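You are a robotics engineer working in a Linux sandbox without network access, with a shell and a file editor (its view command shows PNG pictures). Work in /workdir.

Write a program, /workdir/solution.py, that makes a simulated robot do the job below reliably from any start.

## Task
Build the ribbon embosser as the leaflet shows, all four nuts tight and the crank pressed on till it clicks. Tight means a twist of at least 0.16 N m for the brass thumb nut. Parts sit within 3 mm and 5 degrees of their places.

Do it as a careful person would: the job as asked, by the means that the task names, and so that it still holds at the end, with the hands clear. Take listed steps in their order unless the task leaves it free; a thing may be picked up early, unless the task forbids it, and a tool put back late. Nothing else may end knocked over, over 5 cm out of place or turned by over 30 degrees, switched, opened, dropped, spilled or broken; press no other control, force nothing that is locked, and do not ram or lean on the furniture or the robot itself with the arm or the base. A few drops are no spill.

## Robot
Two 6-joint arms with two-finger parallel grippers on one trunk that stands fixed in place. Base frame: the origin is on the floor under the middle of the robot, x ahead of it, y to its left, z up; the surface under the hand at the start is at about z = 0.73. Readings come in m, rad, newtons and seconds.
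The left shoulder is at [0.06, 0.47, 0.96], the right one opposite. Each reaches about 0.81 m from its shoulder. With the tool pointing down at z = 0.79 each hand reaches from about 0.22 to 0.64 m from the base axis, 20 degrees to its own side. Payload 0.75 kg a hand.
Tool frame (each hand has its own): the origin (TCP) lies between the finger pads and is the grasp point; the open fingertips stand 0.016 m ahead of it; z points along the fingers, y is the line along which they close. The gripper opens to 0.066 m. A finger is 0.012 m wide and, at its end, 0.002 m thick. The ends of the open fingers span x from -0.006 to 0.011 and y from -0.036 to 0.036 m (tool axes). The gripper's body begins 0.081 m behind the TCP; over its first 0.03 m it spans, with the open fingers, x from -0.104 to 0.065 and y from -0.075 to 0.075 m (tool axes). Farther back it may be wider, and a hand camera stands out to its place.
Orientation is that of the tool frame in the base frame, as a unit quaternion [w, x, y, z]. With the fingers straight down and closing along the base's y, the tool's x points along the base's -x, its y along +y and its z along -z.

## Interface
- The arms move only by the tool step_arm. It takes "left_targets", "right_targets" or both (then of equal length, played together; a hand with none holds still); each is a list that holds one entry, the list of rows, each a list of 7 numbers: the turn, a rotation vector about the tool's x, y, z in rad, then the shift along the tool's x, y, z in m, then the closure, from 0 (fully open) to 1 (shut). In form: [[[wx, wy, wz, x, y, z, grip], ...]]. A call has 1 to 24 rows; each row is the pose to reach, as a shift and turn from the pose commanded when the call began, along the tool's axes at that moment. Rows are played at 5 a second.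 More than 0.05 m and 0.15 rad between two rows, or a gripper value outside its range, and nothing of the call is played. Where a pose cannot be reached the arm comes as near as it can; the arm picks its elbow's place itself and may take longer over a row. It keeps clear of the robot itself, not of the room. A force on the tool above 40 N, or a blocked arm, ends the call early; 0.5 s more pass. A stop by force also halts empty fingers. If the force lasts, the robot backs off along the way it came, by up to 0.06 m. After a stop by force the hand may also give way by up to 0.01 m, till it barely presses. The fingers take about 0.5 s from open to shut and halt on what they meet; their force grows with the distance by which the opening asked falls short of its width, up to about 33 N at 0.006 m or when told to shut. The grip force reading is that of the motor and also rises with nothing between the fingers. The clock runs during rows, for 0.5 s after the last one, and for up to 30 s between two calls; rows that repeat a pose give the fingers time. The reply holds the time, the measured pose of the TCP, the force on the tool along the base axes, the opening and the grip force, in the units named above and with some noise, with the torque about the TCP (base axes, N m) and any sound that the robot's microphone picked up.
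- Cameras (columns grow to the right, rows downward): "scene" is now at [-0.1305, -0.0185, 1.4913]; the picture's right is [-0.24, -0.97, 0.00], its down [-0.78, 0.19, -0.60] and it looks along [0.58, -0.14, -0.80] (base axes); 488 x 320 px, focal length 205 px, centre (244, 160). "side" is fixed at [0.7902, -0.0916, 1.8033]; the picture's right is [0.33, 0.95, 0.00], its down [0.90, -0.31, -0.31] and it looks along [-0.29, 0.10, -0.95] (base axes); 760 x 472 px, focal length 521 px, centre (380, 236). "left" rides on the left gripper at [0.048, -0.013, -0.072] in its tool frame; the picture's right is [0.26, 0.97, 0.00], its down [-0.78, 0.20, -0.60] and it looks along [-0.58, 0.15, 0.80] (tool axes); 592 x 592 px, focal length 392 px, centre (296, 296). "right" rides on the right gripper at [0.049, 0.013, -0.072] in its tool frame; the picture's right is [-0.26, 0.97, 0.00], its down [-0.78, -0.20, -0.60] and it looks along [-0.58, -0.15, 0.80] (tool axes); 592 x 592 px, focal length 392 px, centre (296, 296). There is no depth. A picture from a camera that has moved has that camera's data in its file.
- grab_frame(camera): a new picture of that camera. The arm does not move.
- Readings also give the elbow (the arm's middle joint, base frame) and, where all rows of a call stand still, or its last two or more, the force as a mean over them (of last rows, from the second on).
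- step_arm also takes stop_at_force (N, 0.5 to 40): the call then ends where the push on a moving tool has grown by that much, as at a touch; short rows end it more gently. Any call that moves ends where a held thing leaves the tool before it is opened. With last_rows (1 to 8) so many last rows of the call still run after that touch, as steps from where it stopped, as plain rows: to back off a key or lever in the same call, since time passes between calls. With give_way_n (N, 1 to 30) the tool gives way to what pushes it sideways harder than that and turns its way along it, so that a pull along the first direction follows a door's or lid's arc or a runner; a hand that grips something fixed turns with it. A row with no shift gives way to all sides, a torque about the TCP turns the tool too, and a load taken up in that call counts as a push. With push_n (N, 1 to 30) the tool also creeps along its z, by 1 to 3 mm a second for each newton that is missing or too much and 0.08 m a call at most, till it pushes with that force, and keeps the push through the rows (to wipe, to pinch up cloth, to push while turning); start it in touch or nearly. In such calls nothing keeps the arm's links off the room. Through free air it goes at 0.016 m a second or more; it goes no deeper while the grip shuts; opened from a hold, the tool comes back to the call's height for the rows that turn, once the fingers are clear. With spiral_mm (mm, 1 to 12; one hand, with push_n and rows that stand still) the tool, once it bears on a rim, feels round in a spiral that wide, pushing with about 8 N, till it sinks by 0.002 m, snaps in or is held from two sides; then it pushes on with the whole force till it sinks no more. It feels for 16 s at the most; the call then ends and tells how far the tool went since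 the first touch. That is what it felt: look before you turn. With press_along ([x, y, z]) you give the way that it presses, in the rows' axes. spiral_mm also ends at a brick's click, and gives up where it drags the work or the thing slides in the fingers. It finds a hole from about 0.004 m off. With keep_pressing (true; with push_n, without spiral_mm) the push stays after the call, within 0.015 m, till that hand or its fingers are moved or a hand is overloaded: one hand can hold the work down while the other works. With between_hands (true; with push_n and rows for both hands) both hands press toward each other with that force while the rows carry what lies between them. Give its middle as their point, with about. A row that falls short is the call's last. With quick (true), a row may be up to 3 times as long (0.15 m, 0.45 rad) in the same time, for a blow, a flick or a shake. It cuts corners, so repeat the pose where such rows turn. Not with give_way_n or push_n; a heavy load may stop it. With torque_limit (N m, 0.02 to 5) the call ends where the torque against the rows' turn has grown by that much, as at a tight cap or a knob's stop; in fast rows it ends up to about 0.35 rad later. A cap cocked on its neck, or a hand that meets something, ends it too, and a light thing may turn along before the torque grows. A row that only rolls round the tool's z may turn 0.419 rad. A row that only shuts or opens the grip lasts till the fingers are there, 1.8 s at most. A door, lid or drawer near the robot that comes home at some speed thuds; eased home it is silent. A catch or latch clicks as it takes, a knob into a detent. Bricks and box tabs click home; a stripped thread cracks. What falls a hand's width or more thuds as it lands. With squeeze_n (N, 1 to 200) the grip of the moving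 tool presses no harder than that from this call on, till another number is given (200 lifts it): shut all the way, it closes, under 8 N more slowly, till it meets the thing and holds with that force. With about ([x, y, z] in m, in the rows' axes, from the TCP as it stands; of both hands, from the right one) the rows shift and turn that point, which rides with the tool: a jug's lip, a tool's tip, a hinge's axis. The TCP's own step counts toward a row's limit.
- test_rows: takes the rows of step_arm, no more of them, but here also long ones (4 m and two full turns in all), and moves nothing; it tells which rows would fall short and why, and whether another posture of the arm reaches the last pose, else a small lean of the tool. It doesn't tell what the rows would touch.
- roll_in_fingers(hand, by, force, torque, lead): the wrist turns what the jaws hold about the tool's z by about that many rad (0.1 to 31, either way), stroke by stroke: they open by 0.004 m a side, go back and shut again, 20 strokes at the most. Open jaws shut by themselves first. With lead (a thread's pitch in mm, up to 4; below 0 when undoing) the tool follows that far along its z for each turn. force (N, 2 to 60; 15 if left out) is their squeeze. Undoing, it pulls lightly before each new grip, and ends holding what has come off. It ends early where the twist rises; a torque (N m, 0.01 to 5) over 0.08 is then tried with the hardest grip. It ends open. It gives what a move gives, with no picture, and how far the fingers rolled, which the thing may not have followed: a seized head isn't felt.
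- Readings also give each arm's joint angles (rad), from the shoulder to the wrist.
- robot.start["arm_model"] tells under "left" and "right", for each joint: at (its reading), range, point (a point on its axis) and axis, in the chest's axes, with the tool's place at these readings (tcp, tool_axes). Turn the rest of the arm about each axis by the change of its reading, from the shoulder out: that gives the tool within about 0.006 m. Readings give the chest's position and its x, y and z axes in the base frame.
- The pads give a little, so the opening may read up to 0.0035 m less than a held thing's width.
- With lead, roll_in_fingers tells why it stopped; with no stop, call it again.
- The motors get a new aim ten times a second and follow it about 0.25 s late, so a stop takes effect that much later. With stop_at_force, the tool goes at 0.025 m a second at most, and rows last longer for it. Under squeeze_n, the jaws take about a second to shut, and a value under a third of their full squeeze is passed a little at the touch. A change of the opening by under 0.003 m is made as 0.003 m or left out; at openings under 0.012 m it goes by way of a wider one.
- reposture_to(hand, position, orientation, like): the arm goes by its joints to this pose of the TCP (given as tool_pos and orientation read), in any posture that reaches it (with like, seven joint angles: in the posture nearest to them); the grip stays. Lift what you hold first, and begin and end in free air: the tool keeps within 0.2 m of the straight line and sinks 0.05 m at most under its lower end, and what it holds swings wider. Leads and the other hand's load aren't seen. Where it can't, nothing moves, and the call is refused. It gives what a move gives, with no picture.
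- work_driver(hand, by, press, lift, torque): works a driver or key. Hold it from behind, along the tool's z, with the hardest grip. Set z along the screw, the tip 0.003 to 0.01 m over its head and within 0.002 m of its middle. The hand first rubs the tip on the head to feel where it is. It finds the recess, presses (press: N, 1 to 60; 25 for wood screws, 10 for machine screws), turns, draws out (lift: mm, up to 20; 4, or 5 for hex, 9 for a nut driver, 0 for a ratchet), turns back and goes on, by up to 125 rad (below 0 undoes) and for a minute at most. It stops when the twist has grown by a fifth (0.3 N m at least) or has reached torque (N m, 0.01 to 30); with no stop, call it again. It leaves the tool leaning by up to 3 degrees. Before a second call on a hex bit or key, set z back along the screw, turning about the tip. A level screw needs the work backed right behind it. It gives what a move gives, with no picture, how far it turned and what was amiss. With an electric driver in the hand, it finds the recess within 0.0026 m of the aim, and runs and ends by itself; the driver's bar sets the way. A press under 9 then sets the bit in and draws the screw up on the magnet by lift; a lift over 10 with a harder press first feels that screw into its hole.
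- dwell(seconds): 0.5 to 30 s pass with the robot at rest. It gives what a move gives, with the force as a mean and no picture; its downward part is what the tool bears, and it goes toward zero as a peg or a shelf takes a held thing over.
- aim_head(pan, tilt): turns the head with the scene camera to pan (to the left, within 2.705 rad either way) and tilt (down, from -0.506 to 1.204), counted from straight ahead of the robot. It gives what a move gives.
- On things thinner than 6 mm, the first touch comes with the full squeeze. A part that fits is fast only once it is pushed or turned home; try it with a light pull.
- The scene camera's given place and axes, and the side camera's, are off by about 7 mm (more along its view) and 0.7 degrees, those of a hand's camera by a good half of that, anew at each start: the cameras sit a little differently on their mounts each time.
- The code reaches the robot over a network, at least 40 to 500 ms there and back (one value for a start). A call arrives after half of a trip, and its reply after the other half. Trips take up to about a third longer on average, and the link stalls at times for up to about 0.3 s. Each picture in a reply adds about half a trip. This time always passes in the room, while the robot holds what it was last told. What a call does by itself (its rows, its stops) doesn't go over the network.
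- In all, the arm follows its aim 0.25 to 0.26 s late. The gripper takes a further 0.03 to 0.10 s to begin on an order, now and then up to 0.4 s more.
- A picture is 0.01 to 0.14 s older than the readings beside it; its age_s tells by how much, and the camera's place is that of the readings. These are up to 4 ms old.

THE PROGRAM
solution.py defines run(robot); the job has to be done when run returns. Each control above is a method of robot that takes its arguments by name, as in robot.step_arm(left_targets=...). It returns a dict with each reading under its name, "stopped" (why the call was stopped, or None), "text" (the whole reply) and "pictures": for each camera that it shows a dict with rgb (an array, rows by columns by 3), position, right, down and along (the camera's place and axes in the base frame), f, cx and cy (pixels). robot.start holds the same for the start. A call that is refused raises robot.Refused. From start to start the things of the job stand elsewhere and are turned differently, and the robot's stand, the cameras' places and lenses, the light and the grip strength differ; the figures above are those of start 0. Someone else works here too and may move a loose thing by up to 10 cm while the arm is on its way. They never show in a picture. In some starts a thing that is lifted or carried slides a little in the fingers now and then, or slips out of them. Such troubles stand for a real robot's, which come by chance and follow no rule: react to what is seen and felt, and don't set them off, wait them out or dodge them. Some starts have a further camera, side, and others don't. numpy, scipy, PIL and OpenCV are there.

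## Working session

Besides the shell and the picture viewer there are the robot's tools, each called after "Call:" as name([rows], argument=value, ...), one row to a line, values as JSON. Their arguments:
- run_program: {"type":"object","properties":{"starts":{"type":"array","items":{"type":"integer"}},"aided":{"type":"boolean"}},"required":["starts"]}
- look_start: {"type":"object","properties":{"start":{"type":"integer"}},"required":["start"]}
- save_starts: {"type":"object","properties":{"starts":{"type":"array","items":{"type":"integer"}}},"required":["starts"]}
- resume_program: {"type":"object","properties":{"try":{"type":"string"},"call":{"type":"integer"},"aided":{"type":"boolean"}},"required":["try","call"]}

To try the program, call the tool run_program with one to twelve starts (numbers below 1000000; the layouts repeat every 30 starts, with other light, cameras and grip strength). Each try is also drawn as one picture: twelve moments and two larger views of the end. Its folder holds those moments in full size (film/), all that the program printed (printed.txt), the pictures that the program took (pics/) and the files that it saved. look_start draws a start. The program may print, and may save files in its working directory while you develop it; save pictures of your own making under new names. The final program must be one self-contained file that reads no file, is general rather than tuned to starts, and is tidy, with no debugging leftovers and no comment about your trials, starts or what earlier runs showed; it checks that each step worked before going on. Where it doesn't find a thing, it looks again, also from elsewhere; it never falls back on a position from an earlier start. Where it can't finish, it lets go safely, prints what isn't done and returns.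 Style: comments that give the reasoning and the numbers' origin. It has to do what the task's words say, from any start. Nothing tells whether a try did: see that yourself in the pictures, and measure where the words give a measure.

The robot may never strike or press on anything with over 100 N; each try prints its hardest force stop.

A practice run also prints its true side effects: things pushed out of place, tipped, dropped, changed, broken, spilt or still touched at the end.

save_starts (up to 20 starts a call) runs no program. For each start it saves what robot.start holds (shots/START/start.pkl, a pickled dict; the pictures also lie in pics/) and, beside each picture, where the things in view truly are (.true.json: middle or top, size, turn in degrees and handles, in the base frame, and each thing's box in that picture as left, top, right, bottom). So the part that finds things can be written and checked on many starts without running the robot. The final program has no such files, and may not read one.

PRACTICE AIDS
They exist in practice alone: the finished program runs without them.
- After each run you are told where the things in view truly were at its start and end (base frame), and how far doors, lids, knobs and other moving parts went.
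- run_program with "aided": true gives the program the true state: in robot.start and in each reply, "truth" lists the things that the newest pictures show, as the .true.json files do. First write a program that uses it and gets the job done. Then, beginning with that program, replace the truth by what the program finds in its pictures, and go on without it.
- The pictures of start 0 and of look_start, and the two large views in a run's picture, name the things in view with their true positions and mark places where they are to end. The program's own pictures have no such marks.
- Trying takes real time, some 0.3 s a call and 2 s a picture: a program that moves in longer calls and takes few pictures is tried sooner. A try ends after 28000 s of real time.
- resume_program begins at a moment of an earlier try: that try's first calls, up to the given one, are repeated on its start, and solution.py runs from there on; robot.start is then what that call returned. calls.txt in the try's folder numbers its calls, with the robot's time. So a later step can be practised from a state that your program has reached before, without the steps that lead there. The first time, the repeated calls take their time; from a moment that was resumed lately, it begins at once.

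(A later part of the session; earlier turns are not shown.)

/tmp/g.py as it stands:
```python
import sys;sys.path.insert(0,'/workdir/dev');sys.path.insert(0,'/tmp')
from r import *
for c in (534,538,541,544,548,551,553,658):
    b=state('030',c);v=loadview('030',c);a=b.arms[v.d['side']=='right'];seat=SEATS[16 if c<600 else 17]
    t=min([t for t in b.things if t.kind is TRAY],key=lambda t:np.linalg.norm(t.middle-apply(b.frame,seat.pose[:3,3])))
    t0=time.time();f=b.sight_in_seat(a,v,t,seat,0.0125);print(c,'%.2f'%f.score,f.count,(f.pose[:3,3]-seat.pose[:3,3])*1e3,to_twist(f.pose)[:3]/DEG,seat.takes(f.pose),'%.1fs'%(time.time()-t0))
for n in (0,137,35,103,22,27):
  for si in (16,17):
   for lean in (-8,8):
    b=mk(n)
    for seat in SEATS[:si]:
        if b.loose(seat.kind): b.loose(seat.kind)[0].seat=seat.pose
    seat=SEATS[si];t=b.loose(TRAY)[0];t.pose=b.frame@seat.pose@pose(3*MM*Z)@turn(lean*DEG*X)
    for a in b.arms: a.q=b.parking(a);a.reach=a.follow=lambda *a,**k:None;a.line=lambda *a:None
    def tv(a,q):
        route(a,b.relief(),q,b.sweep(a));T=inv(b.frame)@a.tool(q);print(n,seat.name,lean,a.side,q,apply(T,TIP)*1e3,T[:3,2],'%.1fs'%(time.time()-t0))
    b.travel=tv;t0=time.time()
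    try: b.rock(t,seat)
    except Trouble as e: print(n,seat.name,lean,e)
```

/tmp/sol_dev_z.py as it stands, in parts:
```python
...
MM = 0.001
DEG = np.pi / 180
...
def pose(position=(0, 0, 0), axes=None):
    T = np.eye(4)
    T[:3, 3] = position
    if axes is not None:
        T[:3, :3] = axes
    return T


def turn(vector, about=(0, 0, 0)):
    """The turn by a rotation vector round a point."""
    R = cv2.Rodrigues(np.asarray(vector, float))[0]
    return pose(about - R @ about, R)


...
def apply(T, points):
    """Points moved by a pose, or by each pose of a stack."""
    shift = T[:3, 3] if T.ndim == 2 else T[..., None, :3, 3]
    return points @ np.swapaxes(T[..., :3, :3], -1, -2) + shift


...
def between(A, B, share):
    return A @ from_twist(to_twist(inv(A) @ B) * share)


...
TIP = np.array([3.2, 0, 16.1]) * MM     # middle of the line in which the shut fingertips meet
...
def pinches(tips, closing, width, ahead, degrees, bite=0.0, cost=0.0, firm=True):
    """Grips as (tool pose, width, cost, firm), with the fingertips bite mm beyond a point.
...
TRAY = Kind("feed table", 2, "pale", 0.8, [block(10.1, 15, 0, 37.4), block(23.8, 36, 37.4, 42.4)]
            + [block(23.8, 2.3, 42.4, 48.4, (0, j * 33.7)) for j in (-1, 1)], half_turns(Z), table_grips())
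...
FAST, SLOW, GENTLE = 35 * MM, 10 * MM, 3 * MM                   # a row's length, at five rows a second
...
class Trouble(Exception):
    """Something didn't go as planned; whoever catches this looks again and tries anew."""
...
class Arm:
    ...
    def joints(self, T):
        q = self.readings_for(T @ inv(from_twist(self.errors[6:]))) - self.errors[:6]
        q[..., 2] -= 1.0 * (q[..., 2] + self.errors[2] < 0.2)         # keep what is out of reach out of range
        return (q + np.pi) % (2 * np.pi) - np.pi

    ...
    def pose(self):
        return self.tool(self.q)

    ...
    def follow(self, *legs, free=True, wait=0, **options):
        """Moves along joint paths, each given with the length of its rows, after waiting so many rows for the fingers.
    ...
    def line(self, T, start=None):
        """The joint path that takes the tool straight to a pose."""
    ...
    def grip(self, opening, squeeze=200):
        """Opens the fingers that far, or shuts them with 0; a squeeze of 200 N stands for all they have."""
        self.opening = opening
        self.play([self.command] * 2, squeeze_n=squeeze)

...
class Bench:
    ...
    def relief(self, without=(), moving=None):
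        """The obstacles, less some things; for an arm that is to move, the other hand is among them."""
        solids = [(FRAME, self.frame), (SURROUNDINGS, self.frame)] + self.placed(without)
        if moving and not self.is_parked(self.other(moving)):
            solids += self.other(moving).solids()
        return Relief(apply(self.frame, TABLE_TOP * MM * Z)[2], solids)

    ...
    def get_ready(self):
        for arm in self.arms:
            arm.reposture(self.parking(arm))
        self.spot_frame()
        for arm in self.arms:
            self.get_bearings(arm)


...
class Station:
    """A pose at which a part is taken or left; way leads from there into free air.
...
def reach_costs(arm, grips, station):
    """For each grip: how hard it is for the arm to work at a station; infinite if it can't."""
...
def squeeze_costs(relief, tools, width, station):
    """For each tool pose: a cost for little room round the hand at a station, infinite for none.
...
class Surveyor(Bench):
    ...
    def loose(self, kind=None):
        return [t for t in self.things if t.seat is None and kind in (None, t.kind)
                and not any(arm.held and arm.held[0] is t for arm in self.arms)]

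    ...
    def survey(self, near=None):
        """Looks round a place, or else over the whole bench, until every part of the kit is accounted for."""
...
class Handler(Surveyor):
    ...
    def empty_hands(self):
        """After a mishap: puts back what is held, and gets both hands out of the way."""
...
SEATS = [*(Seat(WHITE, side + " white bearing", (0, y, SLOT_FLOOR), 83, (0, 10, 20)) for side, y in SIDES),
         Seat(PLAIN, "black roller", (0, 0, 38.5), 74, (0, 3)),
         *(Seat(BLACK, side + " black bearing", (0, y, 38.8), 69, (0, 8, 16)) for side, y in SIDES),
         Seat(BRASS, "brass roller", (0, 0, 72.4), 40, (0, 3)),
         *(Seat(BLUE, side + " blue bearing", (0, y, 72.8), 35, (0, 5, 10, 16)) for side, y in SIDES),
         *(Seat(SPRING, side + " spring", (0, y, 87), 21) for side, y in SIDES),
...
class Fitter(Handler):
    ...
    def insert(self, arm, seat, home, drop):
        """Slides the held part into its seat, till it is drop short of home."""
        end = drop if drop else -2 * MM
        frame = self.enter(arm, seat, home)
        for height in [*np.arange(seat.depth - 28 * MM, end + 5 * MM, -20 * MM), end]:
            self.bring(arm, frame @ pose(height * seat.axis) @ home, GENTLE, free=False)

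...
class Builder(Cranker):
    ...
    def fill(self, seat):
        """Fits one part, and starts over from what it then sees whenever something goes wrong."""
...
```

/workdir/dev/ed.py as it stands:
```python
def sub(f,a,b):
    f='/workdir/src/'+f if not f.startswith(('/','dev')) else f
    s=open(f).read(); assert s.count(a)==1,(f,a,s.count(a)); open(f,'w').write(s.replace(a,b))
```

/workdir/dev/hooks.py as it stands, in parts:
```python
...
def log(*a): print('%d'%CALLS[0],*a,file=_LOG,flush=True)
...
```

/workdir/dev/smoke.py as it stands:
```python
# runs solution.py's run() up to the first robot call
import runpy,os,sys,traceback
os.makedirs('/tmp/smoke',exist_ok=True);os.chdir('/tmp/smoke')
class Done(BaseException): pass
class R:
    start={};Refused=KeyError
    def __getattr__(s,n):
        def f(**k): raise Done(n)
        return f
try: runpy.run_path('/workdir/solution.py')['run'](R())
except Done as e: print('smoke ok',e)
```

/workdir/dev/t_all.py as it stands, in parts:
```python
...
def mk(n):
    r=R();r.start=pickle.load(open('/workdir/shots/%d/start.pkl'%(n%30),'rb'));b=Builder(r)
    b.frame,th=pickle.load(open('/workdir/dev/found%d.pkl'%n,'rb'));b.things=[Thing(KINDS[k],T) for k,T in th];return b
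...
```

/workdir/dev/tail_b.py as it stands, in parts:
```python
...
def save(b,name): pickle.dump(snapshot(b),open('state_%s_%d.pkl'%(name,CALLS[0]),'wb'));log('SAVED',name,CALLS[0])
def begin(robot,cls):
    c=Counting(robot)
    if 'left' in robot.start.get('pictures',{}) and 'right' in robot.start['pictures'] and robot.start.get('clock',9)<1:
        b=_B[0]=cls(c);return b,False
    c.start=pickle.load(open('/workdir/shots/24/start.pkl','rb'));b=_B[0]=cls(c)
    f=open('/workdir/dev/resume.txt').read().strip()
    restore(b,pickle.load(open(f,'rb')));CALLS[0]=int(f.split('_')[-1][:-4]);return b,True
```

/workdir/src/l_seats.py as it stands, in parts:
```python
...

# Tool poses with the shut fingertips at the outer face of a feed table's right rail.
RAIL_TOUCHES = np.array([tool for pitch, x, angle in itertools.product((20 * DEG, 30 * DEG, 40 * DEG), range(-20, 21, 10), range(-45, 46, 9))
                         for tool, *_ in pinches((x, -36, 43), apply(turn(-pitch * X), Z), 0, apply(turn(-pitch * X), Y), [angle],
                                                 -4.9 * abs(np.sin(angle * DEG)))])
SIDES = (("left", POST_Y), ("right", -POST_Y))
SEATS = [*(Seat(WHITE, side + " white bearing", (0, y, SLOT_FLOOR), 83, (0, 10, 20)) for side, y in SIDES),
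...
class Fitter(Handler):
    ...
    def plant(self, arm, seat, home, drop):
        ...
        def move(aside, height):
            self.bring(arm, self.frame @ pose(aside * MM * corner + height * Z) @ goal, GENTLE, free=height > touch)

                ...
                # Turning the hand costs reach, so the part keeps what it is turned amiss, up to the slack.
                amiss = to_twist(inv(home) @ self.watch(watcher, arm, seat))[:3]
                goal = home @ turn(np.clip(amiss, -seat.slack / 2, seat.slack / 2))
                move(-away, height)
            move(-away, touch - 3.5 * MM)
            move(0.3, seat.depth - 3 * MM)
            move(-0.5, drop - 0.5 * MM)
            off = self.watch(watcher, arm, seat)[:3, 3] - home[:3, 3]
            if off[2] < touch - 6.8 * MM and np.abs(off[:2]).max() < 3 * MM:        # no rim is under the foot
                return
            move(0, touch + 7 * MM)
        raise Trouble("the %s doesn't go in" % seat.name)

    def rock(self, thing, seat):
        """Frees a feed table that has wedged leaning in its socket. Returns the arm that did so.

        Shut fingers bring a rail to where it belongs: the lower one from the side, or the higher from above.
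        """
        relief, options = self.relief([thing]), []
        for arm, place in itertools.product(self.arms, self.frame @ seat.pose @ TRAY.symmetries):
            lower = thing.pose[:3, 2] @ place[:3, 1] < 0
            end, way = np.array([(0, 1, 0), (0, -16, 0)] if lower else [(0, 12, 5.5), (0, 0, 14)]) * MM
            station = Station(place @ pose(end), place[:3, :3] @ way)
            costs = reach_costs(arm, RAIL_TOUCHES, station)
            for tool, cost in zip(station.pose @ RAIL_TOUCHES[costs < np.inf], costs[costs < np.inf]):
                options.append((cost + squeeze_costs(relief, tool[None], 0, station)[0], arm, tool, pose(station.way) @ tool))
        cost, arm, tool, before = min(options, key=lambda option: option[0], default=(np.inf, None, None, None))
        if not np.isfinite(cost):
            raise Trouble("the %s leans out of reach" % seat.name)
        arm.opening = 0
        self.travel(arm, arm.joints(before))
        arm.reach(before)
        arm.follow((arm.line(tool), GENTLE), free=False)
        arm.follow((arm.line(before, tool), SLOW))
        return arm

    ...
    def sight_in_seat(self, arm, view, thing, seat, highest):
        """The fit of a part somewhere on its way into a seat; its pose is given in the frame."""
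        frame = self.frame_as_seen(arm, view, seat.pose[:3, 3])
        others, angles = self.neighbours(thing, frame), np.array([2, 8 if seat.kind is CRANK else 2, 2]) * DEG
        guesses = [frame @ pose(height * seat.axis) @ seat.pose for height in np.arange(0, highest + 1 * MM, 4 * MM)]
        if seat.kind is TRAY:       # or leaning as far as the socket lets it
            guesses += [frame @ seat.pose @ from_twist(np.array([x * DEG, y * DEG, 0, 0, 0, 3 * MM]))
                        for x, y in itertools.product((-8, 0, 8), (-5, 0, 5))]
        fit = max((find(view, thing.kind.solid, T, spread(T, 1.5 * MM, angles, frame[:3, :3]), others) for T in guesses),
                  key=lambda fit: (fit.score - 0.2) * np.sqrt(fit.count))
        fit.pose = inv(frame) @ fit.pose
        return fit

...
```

```bash
cd /workdir; export OMP_NUM_THREADS=1; cat > /tmp/g2.py <<'E'
import sys;sys.path.insert(0,'/workdir/dev');sys.path.insert(0,'/tmp')
from r import *
P=list(itertools.product(range(5,46,5),(0,5,10,15,20,24),range(-45,46,3),(0,1,2,3)))
def tool(p,x,an,roll):
    g=list(pinches((x, -36, 43), apply(turn(-p*DEG * X), Z), 0, apply(turn(-p*DEG * X), Y), [an],-(4.9 if roll%2==0 else 2.2) * abs(np.sin(an * DEG))))[0][0]
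    return g@turn(roll*np.pi/2*Z,TIP)
T=np.array([tool(*p) for p in P])
for n in (0,137):
    b=mk(n)
    for seat in SEATS[:16]:
        if b.loose(seat.kind): b.loose(seat.kind)[0].seat=seat.pose
    seat=SEATS[16];t=b.loose(TRAY)[0];relief=b.relief([t]);a=b.arms[1];place=b.frame@seat.pose
    for e in (1,-2):
      st=Station(place@pose(e*MM*Y),-22*MM*place[:3,1]);c=reach_costs(a,T,st);ok=np.where(c<np.inf)[0];c2=c[ok]+squeeze_costs(relief,st.pose@T[ok],0,st)
      print(n,b.frame[:3,3]*1e3,e,len(ok),np.isfinite(c2).sum())
      for k in np.argsort(c2)[:12]: print('   ',P[ok[k]],'%.2f'%c2[k],a.joints(st.pose@T[ok[k]]))
E
python3 /tmp/g2.py
```

```text
0 [561.63  -2.63 741.16] 1 1937 2
    (25, 20, -12, 0) 2.32 [ 0.43  1.22  0.77  1.36  0.82 -0.28]
    (30, 24, -12, 0) 2.69 [ 0.44  1.22  0.7   1.19  0.81 -0.14]
    (45, 20, -15, 3) inf [ 0.51  1.14  0.71  0.75  0.75 -1.37]
    (45, 20, -12, 0) inf [0.49 1.21 0.57 0.72 0.87 0.24]
    (45, 20, -12, 1) inf [0.49 1.19 0.62 0.74 0.84 1.79]
    (45, 20, -12, 3) inf [ 0.5   1.2   0.59  0.73  0.86 -1.33]
    (45, 24, -33, 0) inf [ 0.59  0.99  1.09  0.95  0.23 -0.01]
    (45, 24, -33, 1) inf [0.59 0.99 1.1  0.99 0.22 1.52]
    (45, 24, -33, 3) inf [ 0.6   0.99  1.08  0.92  0.23 -1.54]
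    (45, 24, -30, 0) inf [0.57 1.01 1.04 0.89 0.31 0.05]
    (45, 20, -21, 0) inf [0.53 1.06 0.89 0.8  0.56 0.13]
    (45, 20, -21, 1) inf [0.53 1.06 0.91 0.82 0.55 1.68]
0 [561.63  -2.63 741.16] -2 1973 8
    (20, 24, -15, 0) 1.77 [ 0.42  1.21  0.85  1.56  0.8  -0.46]
    (20, 20, -18, 0) 1.91 [ 0.44  1.16  0.96  1.67  0.75 -0.58]
    (20, 20, -15, 0) 2.00 [ 0.42  1.19  0.88  1.58  0.8  -0.48]
    (30, 20, -12, 0) 2.13 [ 0.44  1.19  0.76  1.22  0.8  -0.18]
    (25, 20, -12, 0) 2.18 [ 0.42  1.21  0.78  1.37  0.82 -0.3 ]
    (30, 24, -12, 0) 2.22 [ 0.43  1.21  0.72  1.2   0.81 -0.15]
    (20, 15, -12, 0) 2.33 [ 0.42  1.21  0.84  1.53  0.85 -0.43]
    (30, 15, -9, 0) 2.66 [ 0.43  1.22  0.7   1.18  0.87 -0.13]
    (45, 20, -15, 0) inf [0.5  1.14 0.72 0.76 0.75 0.19]
    (45, 20, -15, 1) inf [0.5  1.13 0.76 0.78 0.73 1.73]
    (45, 20, -15, 3) inf [ 0.51  1.13  0.73  0.76  0.74 -1.38]
    (45, 20, -12, 0) inf [0.49 1.2  0.59 0.73 0.86 0.23]
137 [553.82  -4.41 741.17] 1 2084 9
    (30, 24, -12, 0) 1.90 [ 0.44  1.17  0.81  1.24  0.79 -0.21]
    (25, 24, -12, 0) 1.90 [ 0.43  1.19  0.82  1.39  0.82 -0.33]
    (20, 24, -12, 0) 1.94 [ 0.42  1.22  0.83  1.52  0.85 -0.42]
    (25, 15, -9, 0) 1.97 [ 0.42  1.2   0.81  1.36  0.87 -0.3 ]
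    (20, 20, -12, 0) 2.12 [ 0.42  1.2   0.87  1.54  0.85 -0.45]
    (20, 15, -12, 0) 2.13 [ 0.42  1.18  0.91  1.57  0.85 -0.48]
    (25, 24, -9, 2) 2.30 [0.42 1.21 0.78 1.35 0.87 2.86]
    (30, 20, -9, 0) 2.34 [ 0.43  1.2   0.74  1.2   0.86 -0.16]
    (35, 24, -9, 0) 2.42 [ 0.45  1.22  0.65  1.03  0.88 -0.  ]
    (45, 24, -21, 0) inf [0.53 1.04 0.93 0.83 0.54 0.1 ]
    (45, 24, -21, 1) inf [0.53 1.04 0.96 0.86 0.53 1.64]
    (45, 24, -21, 3) inf [ 0.54  1.04  0.94  0.83  0.54 -1.46]
137 [553.82  -4.41 741.17] -2 2124 22
    (20, 24, -15, 0) 1.24 [ 0.42  1.17  0.93  1.61  0.8  -0.52]
    (25, 24, -12, 0) 1.31 [ 0.42  1.19  0.84  1.4   0.82 -0.34]
    (30, 24, -12, 0) 1.53 [ 0.44  1.17  0.82  1.25  0.79 -0.22]
    (20, 20, -12, 0) 1.53 [ 0.41  1.2   0.88  1.55  0.85 -0.46]
    (20, 24, -12, 2) 1.54 [0.42 1.19 0.89 1.56 0.85 2.67]
    (20, 20, -15, 0) 1.60 [ 0.43  1.16  0.96  1.63  0.8  -0.55]
    (25, 20, -12, 0) 1.62 [ 0.43  1.17  0.87  1.42  0.81 -0.36]
    (30, 20, -12, 0) 1.70 [ 0.44  1.15  0.86  1.27  0.78 -0.24]
    (20, 20, -18, 0) 1.76 [ 0.44  1.13  1.03  1.72  0.75 -0.64]
    (20, 15, -12, 0) 1.77 [ 0.42  1.18  0.92  1.57  0.85 -0.49]
    (25, 20, -9, 0) 1.78 [ 0.42  1.21  0.77  1.34  0.88 -0.28]
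    (20, 24, -12, 0) 1.82 [ 0.41  1.21  0.84  1.53  0.86 -0.43]
```

```bash
cd /workdir; export OMP_NUM_THREADS=1; python3 - <<'E'
import sys;sys.path.insert(0,'dev')
from ed import sub
sub('l_seats.py','''        for arm, place in itertools.product(self.arms, self.frame @ seat.pose @ TRAY.symmetries):
            lower = thing.pose[:3, 2] @ place[:3, 1] < 0
            end, way = np.array([(0, 1, 0), (0, -16, 0)] if lower else [(0, 12, 5.5), (0, 0, 14)]) * MM
            station = Station(place @ pose(end), place[:3, :3] @ way)
''','''        for arm, symmetry in itertools.product(self.arms, TRAY.symmetries):
            now, freed = thing.pose @ symmetry, between(thing.pose, self.frame @ seat.pose, 0.6) @ symmetry
            end, start = np.array([(0, 2, 0), (0, -6, 0)] if now[2, 1] > 0 else [(0, 12, 5), (0, 12, 15)]) * MM
            station = Station(freed @ pose(end), apply(now, RAIL + start) - apply(freed, RAIL + end))
''')
sub('l_seats.py','''        Shut fingers bring a rail to where it belongs: the lower one from the side, or the higher from above.
''','''        Shut fingers push the lower rail from the side, or the higher from above; part of the way will do.
''')
sub('l_seats.py','''# Tool poses with the shut fingertips at the outer face of a feed table's right rail.
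RAIL_TOUCHES = np.array([tool for pitch, x, angle in itertools.product((20 * DEG, 30 * DEG, 40 * DEG), range(-20, 21, 10), range(-45, 46, 9))
                         for tool, *_ in pinches((x, -36, 43), apply(turn(-pitch * X), Z), 0, apply(turn(-pitch * X), Y), [angle],
                                                 -4.9 * abs(np.sin(angle * DEG)))])
''','''RAIL = np.array([0, -36, 43]) * MM          # on the outer face of a feed table's right rail
RAIL_TOUCHES = np.array([turn(-pitch * DEG * X, RAIL) @ tool         # shut fingertips against that face
                         for pitch, x, angle in itertools.product((25, 32, 40), (-22, -11, 0, 11, 22), range(-36, 37, 4))
                         for tool, *_ in pinches(RAIL / MM + x * X, Z, 0, Y, [angle], -4.9 * abs(np.sin(angle * DEG)))])
''')
sub('l_seats.py','(-8, 0, 8), (-5, 0, 5))]','(-15, -8, 0, 8, 15), (-6, 0, 6))]')
sub('l_seats.py','''        # no rim is under the foot
                return
            move(0, touch + 7 * MM)
        raise Trouble("the %s doesn't go in" % seat.name)
''','''        # no rim is under the foot
                break
            move(0, touch + 7 * MM)
        else:
            raise Trouble("the %s doesn't go in" % seat.name)
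        # From 8 degrees on it may stay wedged, so the loosened lower finger tips it back, on a lever of 45 mm.
        toward_hand = -home[1, 2] * np.sign(arm.pose[1, 2])
        if toward_hand > 8 * DEG:
            arm.grip(arm.width + 5 * MM)
            arm.follow((arm.line(pose((2 * MM + 45 * MM * (toward_hand - 6 * DEG)) * Z) @ arm.pose), GENTLE), free=False)
''')
E
sed -i 's/for lean in (-8,8)/for lean in (-8,8,16)/; s/@turn(lean\*DEG\*X)/@turn(lean*DEG*X)@turn((33-2*si)*6*DEG*Y)/; s/for si in (16,17)/for si in (16,)/' /tmp/g.py; python3 /tmp/g.py
```

```text
534 0.73 274 [ 0.49 -0.6   4.14] [16.65  7.01  1.07] False 1.4s
538 0.60 297 [-0.91 -1.57  5.27] [16.32  7.8   0.14] False 1.4s
541 0.60 334 [0.49 0.92 5.66] [16.47  7.07  0.81] False 1.4s
544 0.59 295 [-0.86 -1.46  5.35] [16.36  7.76  0.27] False 1.4s
548 0.64 143 [1.28 1.29 5.12] [15.32  6.89 -0.04] False 1.3s
551 0.73 214 [-0.41  1.19  6.37] [16.24  6.39  0.48] False 1.4s
553 0.64 227 [1.6  0.51 4.38] [16.31  7.38  0.98] False 1.4s
658 0.81 442 [0.02 1.04 0.07] [ 0.41 -0.27  0.05] True 1.8s
0 far feed table -8 left [-0.43  1.17  0.92 -1.6   0.72  0.48] [72.03 48.92 51.79] [ 0.32 -0.87 -0.36] 0.8s
0 far feed table 8 the far feed table leans out of reach
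0 far feed table 16 the far feed table leans out of reach
137 far feed table -8 left [-0.44  1.14  0.98 -1.63  0.72  0.52] [72.03 48.92 51.79] [ 0.32 -0.87 -0.36] 0.8s
137 far feed table 8 right [0.4  1.2  0.87 1.47 0.87 2.76] [ 72.38 -48.38  51.56] [ 0.19  0.91 -0.37] 0.8s
137 far feed table 16 right [0.4  1.19 0.86 1.38 0.85 2.82] [ 72.39 -52.88  44.66] [ 0.18  0.88 -0.43] 0.8s
35 far feed table -8 left [-0.5   0.96  1.19 -1.18  0.84  0.24] [72.56 47.73 51.39] [ 0.04 -0.8  -0.6 ] 1.2s
35 far feed table 8 right [ 0.49  0.93  1.25  1.22  0.81 -0.28] [ 72.56 -47.73  51.39] [ 0.04  0.8  -0.6 ] 1.1s
35 far feed table 16 right [ 0.47  0.95  1.27  1.32  0.84 -0.39] [ 72.56 -52.27  44.41] [ 0.04  0.83 -0.55] 1.1s
103 far feed table -8 the far feed table leans out of reach
103 far feed table 8 right [0.33 1.18 0.91 1.46 0.94 2.73] [ 72.38 -48.38  51.56] [ 0.19  0.91 -0.37] 0.8s
103 far feed table 16 right [ 0.32  1.19  0.85  1.35  0.93 -0.34] [ 72.39 -52.88  44.66] [ 0.18  0.88 -0.43] 0.7s
22 far feed table -8 left [-0.32  1.17  0.91 -1.46  0.94  0.42] [72.38 48.38 51.56] [ 0.19 -0.91 -0.37] 0.8s
22 far feed table 8 the far feed table leans out of reach
22 far feed table 16 the far feed table leans out of reach
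27 far feed table -8 right [ 0.2   1.16  0.78  1.15  1.25 -0.21] [ 63.15 -15.78  75.6 ] [-0.02  0.88 -0.47] 0.7s
27 far feed table 8 right [ 0.18  1.12  0.84  1.02  1.16 -0.2 ] [ 72.56 -47.73  51.39] [ 0.04  0.8  -0.6 ] 0.8s
27 far feed table 16 right [ 0.16  1.09  0.98  1.14  1.08 -0.34] [ 72.5  -52.54  44.6 ] [ 0.11  0.83 -0.55] 0.7s
```

```bash
cd /workdir; export OMP_NUM_THREADS=1; python3 - <<'E'
import sys;sys.path.insert(0,'dev')
from ed import sub
sub('l_seats.py','itertools.product((25, 32, 40), (-22, -11, 0, 11, 22), range(-36, 37, 4))','itertools.product(range(16, 41, 6), (-22, -14, 0, 14, 22), range(-36, 37, 3))')
E
python3 /tmp/g.py | tail -18
cat > dev/tail_f.py <<'E'
def attempt(b,seat):
    try: b.fill(seat);log('DONE',seat.name,'t %.0f'%b.robot.last['clock']);return True
    except Trouble as e:
        print('FAILED',e);log('FAILED',seat.name)
        with contextlib.suppress(Trouble,b.robot.Refused): b.empty_hands()
        b.busy_with=None
    finally: save(b,'job')
def run(robot):
    global ATTEMPTS
    ATTEMPTS=4
    b,resumed=begin(robot,Builder)
    b.get_ready();log('READY',b.frame[:3,3]*1e3,*(a.errors[:6]/DEG for a in b.arms));b.survey();save(b,'surveyed')
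    fails=0
    for seat in SEATS:
        if not attempt(b,seat):
            fails+=1
            if fails>1: break
    b.empty_hands()
E
dev/build.sh dev/hooks.py dev/tail_b.py dev/tail_f.py; python3 dev/smoke.py; df -h /workdir | tail -1; du -sh runs
```

```text
0 far feed table -8 left [-0.43  1.18  0.86 -1.45  0.74  0.36] [72.14 48.76 51.81] [ 0.29 -0.86 -0.41] 1.4s
0 far feed table 8 right [ 0.4   1.2   0.9   1.59  0.84 -0.47] [ 64.28 -48.65  51.93] [ 0.24  0.92 -0.32] 1.3s
0 far feed table 16 right [ 0.4   1.19  0.9   1.53  0.82 -0.44] [ 64.28 -53.19  45.02] [ 0.24  0.9  -0.37] 1.3s
137 far feed table -8 left [-0.44  1.15  0.92 -1.49  0.73  0.4 ] [72.14 48.76 51.81] [ 0.29 -0.86 -0.41] 1.4s
137 far feed table 8 right [ 0.4   1.2   0.91  1.6   0.84 -0.48] [ 72.27 -48.61  51.59] [ 0.24  0.92 -0.32] 1.4s
137 far feed table 16 right [ 0.4   1.19  0.91  1.53  0.83 -0.45] [ 72.28 -53.12  44.69] [ 0.24  0.9  -0.37] 1.4s
35 far feed table -8 left [-0.5   0.97  1.17 -1.17  0.86  0.22] [72.57 47.66 51.34] [ 0.02 -0.8  -0.6 ] 2.3s
35 far feed table 8 right [ 0.49  0.94  1.23  1.2   0.84 -0.26] [ 72.57 -47.66  51.34] [ 0.02  0.8  -0.6 ] 2.4s
35 far feed table 16 right [ 0.47  0.94  1.3   1.32  0.85 -0.4 ] [ 64.58 -52.26  44.7 ] [ 0.02  0.83 -0.55] 2.2s
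103 far feed table -8 the far feed table leans out of reach
103 far feed table 8 right [ 0.32  1.18  0.95  1.57  0.92 -0.5 ] [ 72.27 -48.61  51.59] [ 0.24  0.92 -0.32] 1.4s
103 far feed table 16 right [ 0.32  1.17  0.95  1.51  0.9  -0.48] [ 72.28 -53.12  44.69] [ 0.24  0.9  -0.37] 1.3s
22 far feed table -8 left [-0.32  1.16  0.91 -1.39  0.92  0.37] [72.38 48.36 51.61] [ 0.19 -0.89 -0.42] 1.6s
22 far feed table 8 no free way for the left arm
22 far feed table 16 the far feed table leans out of reach
27 far feed table -8 no free way for the right arm
27 far feed table 8 right [ 0.17  1.14  0.8   1.    1.19 -0.19] [ 72.57 -47.66  51.34] [ 0.02  0.8  -0.6 ] 1.3s
27 far feed table 16 right [ 0.16  1.12  0.92  1.11  1.13 -0.3 ] [ 72.54 -52.41  44.51] [ 0.08  0.83 -0.55] 1.3s
built 2393 lines
smoke ok reposture_to
/dev/vda        252G  2.6G   79G   4% /
937M	runs
```

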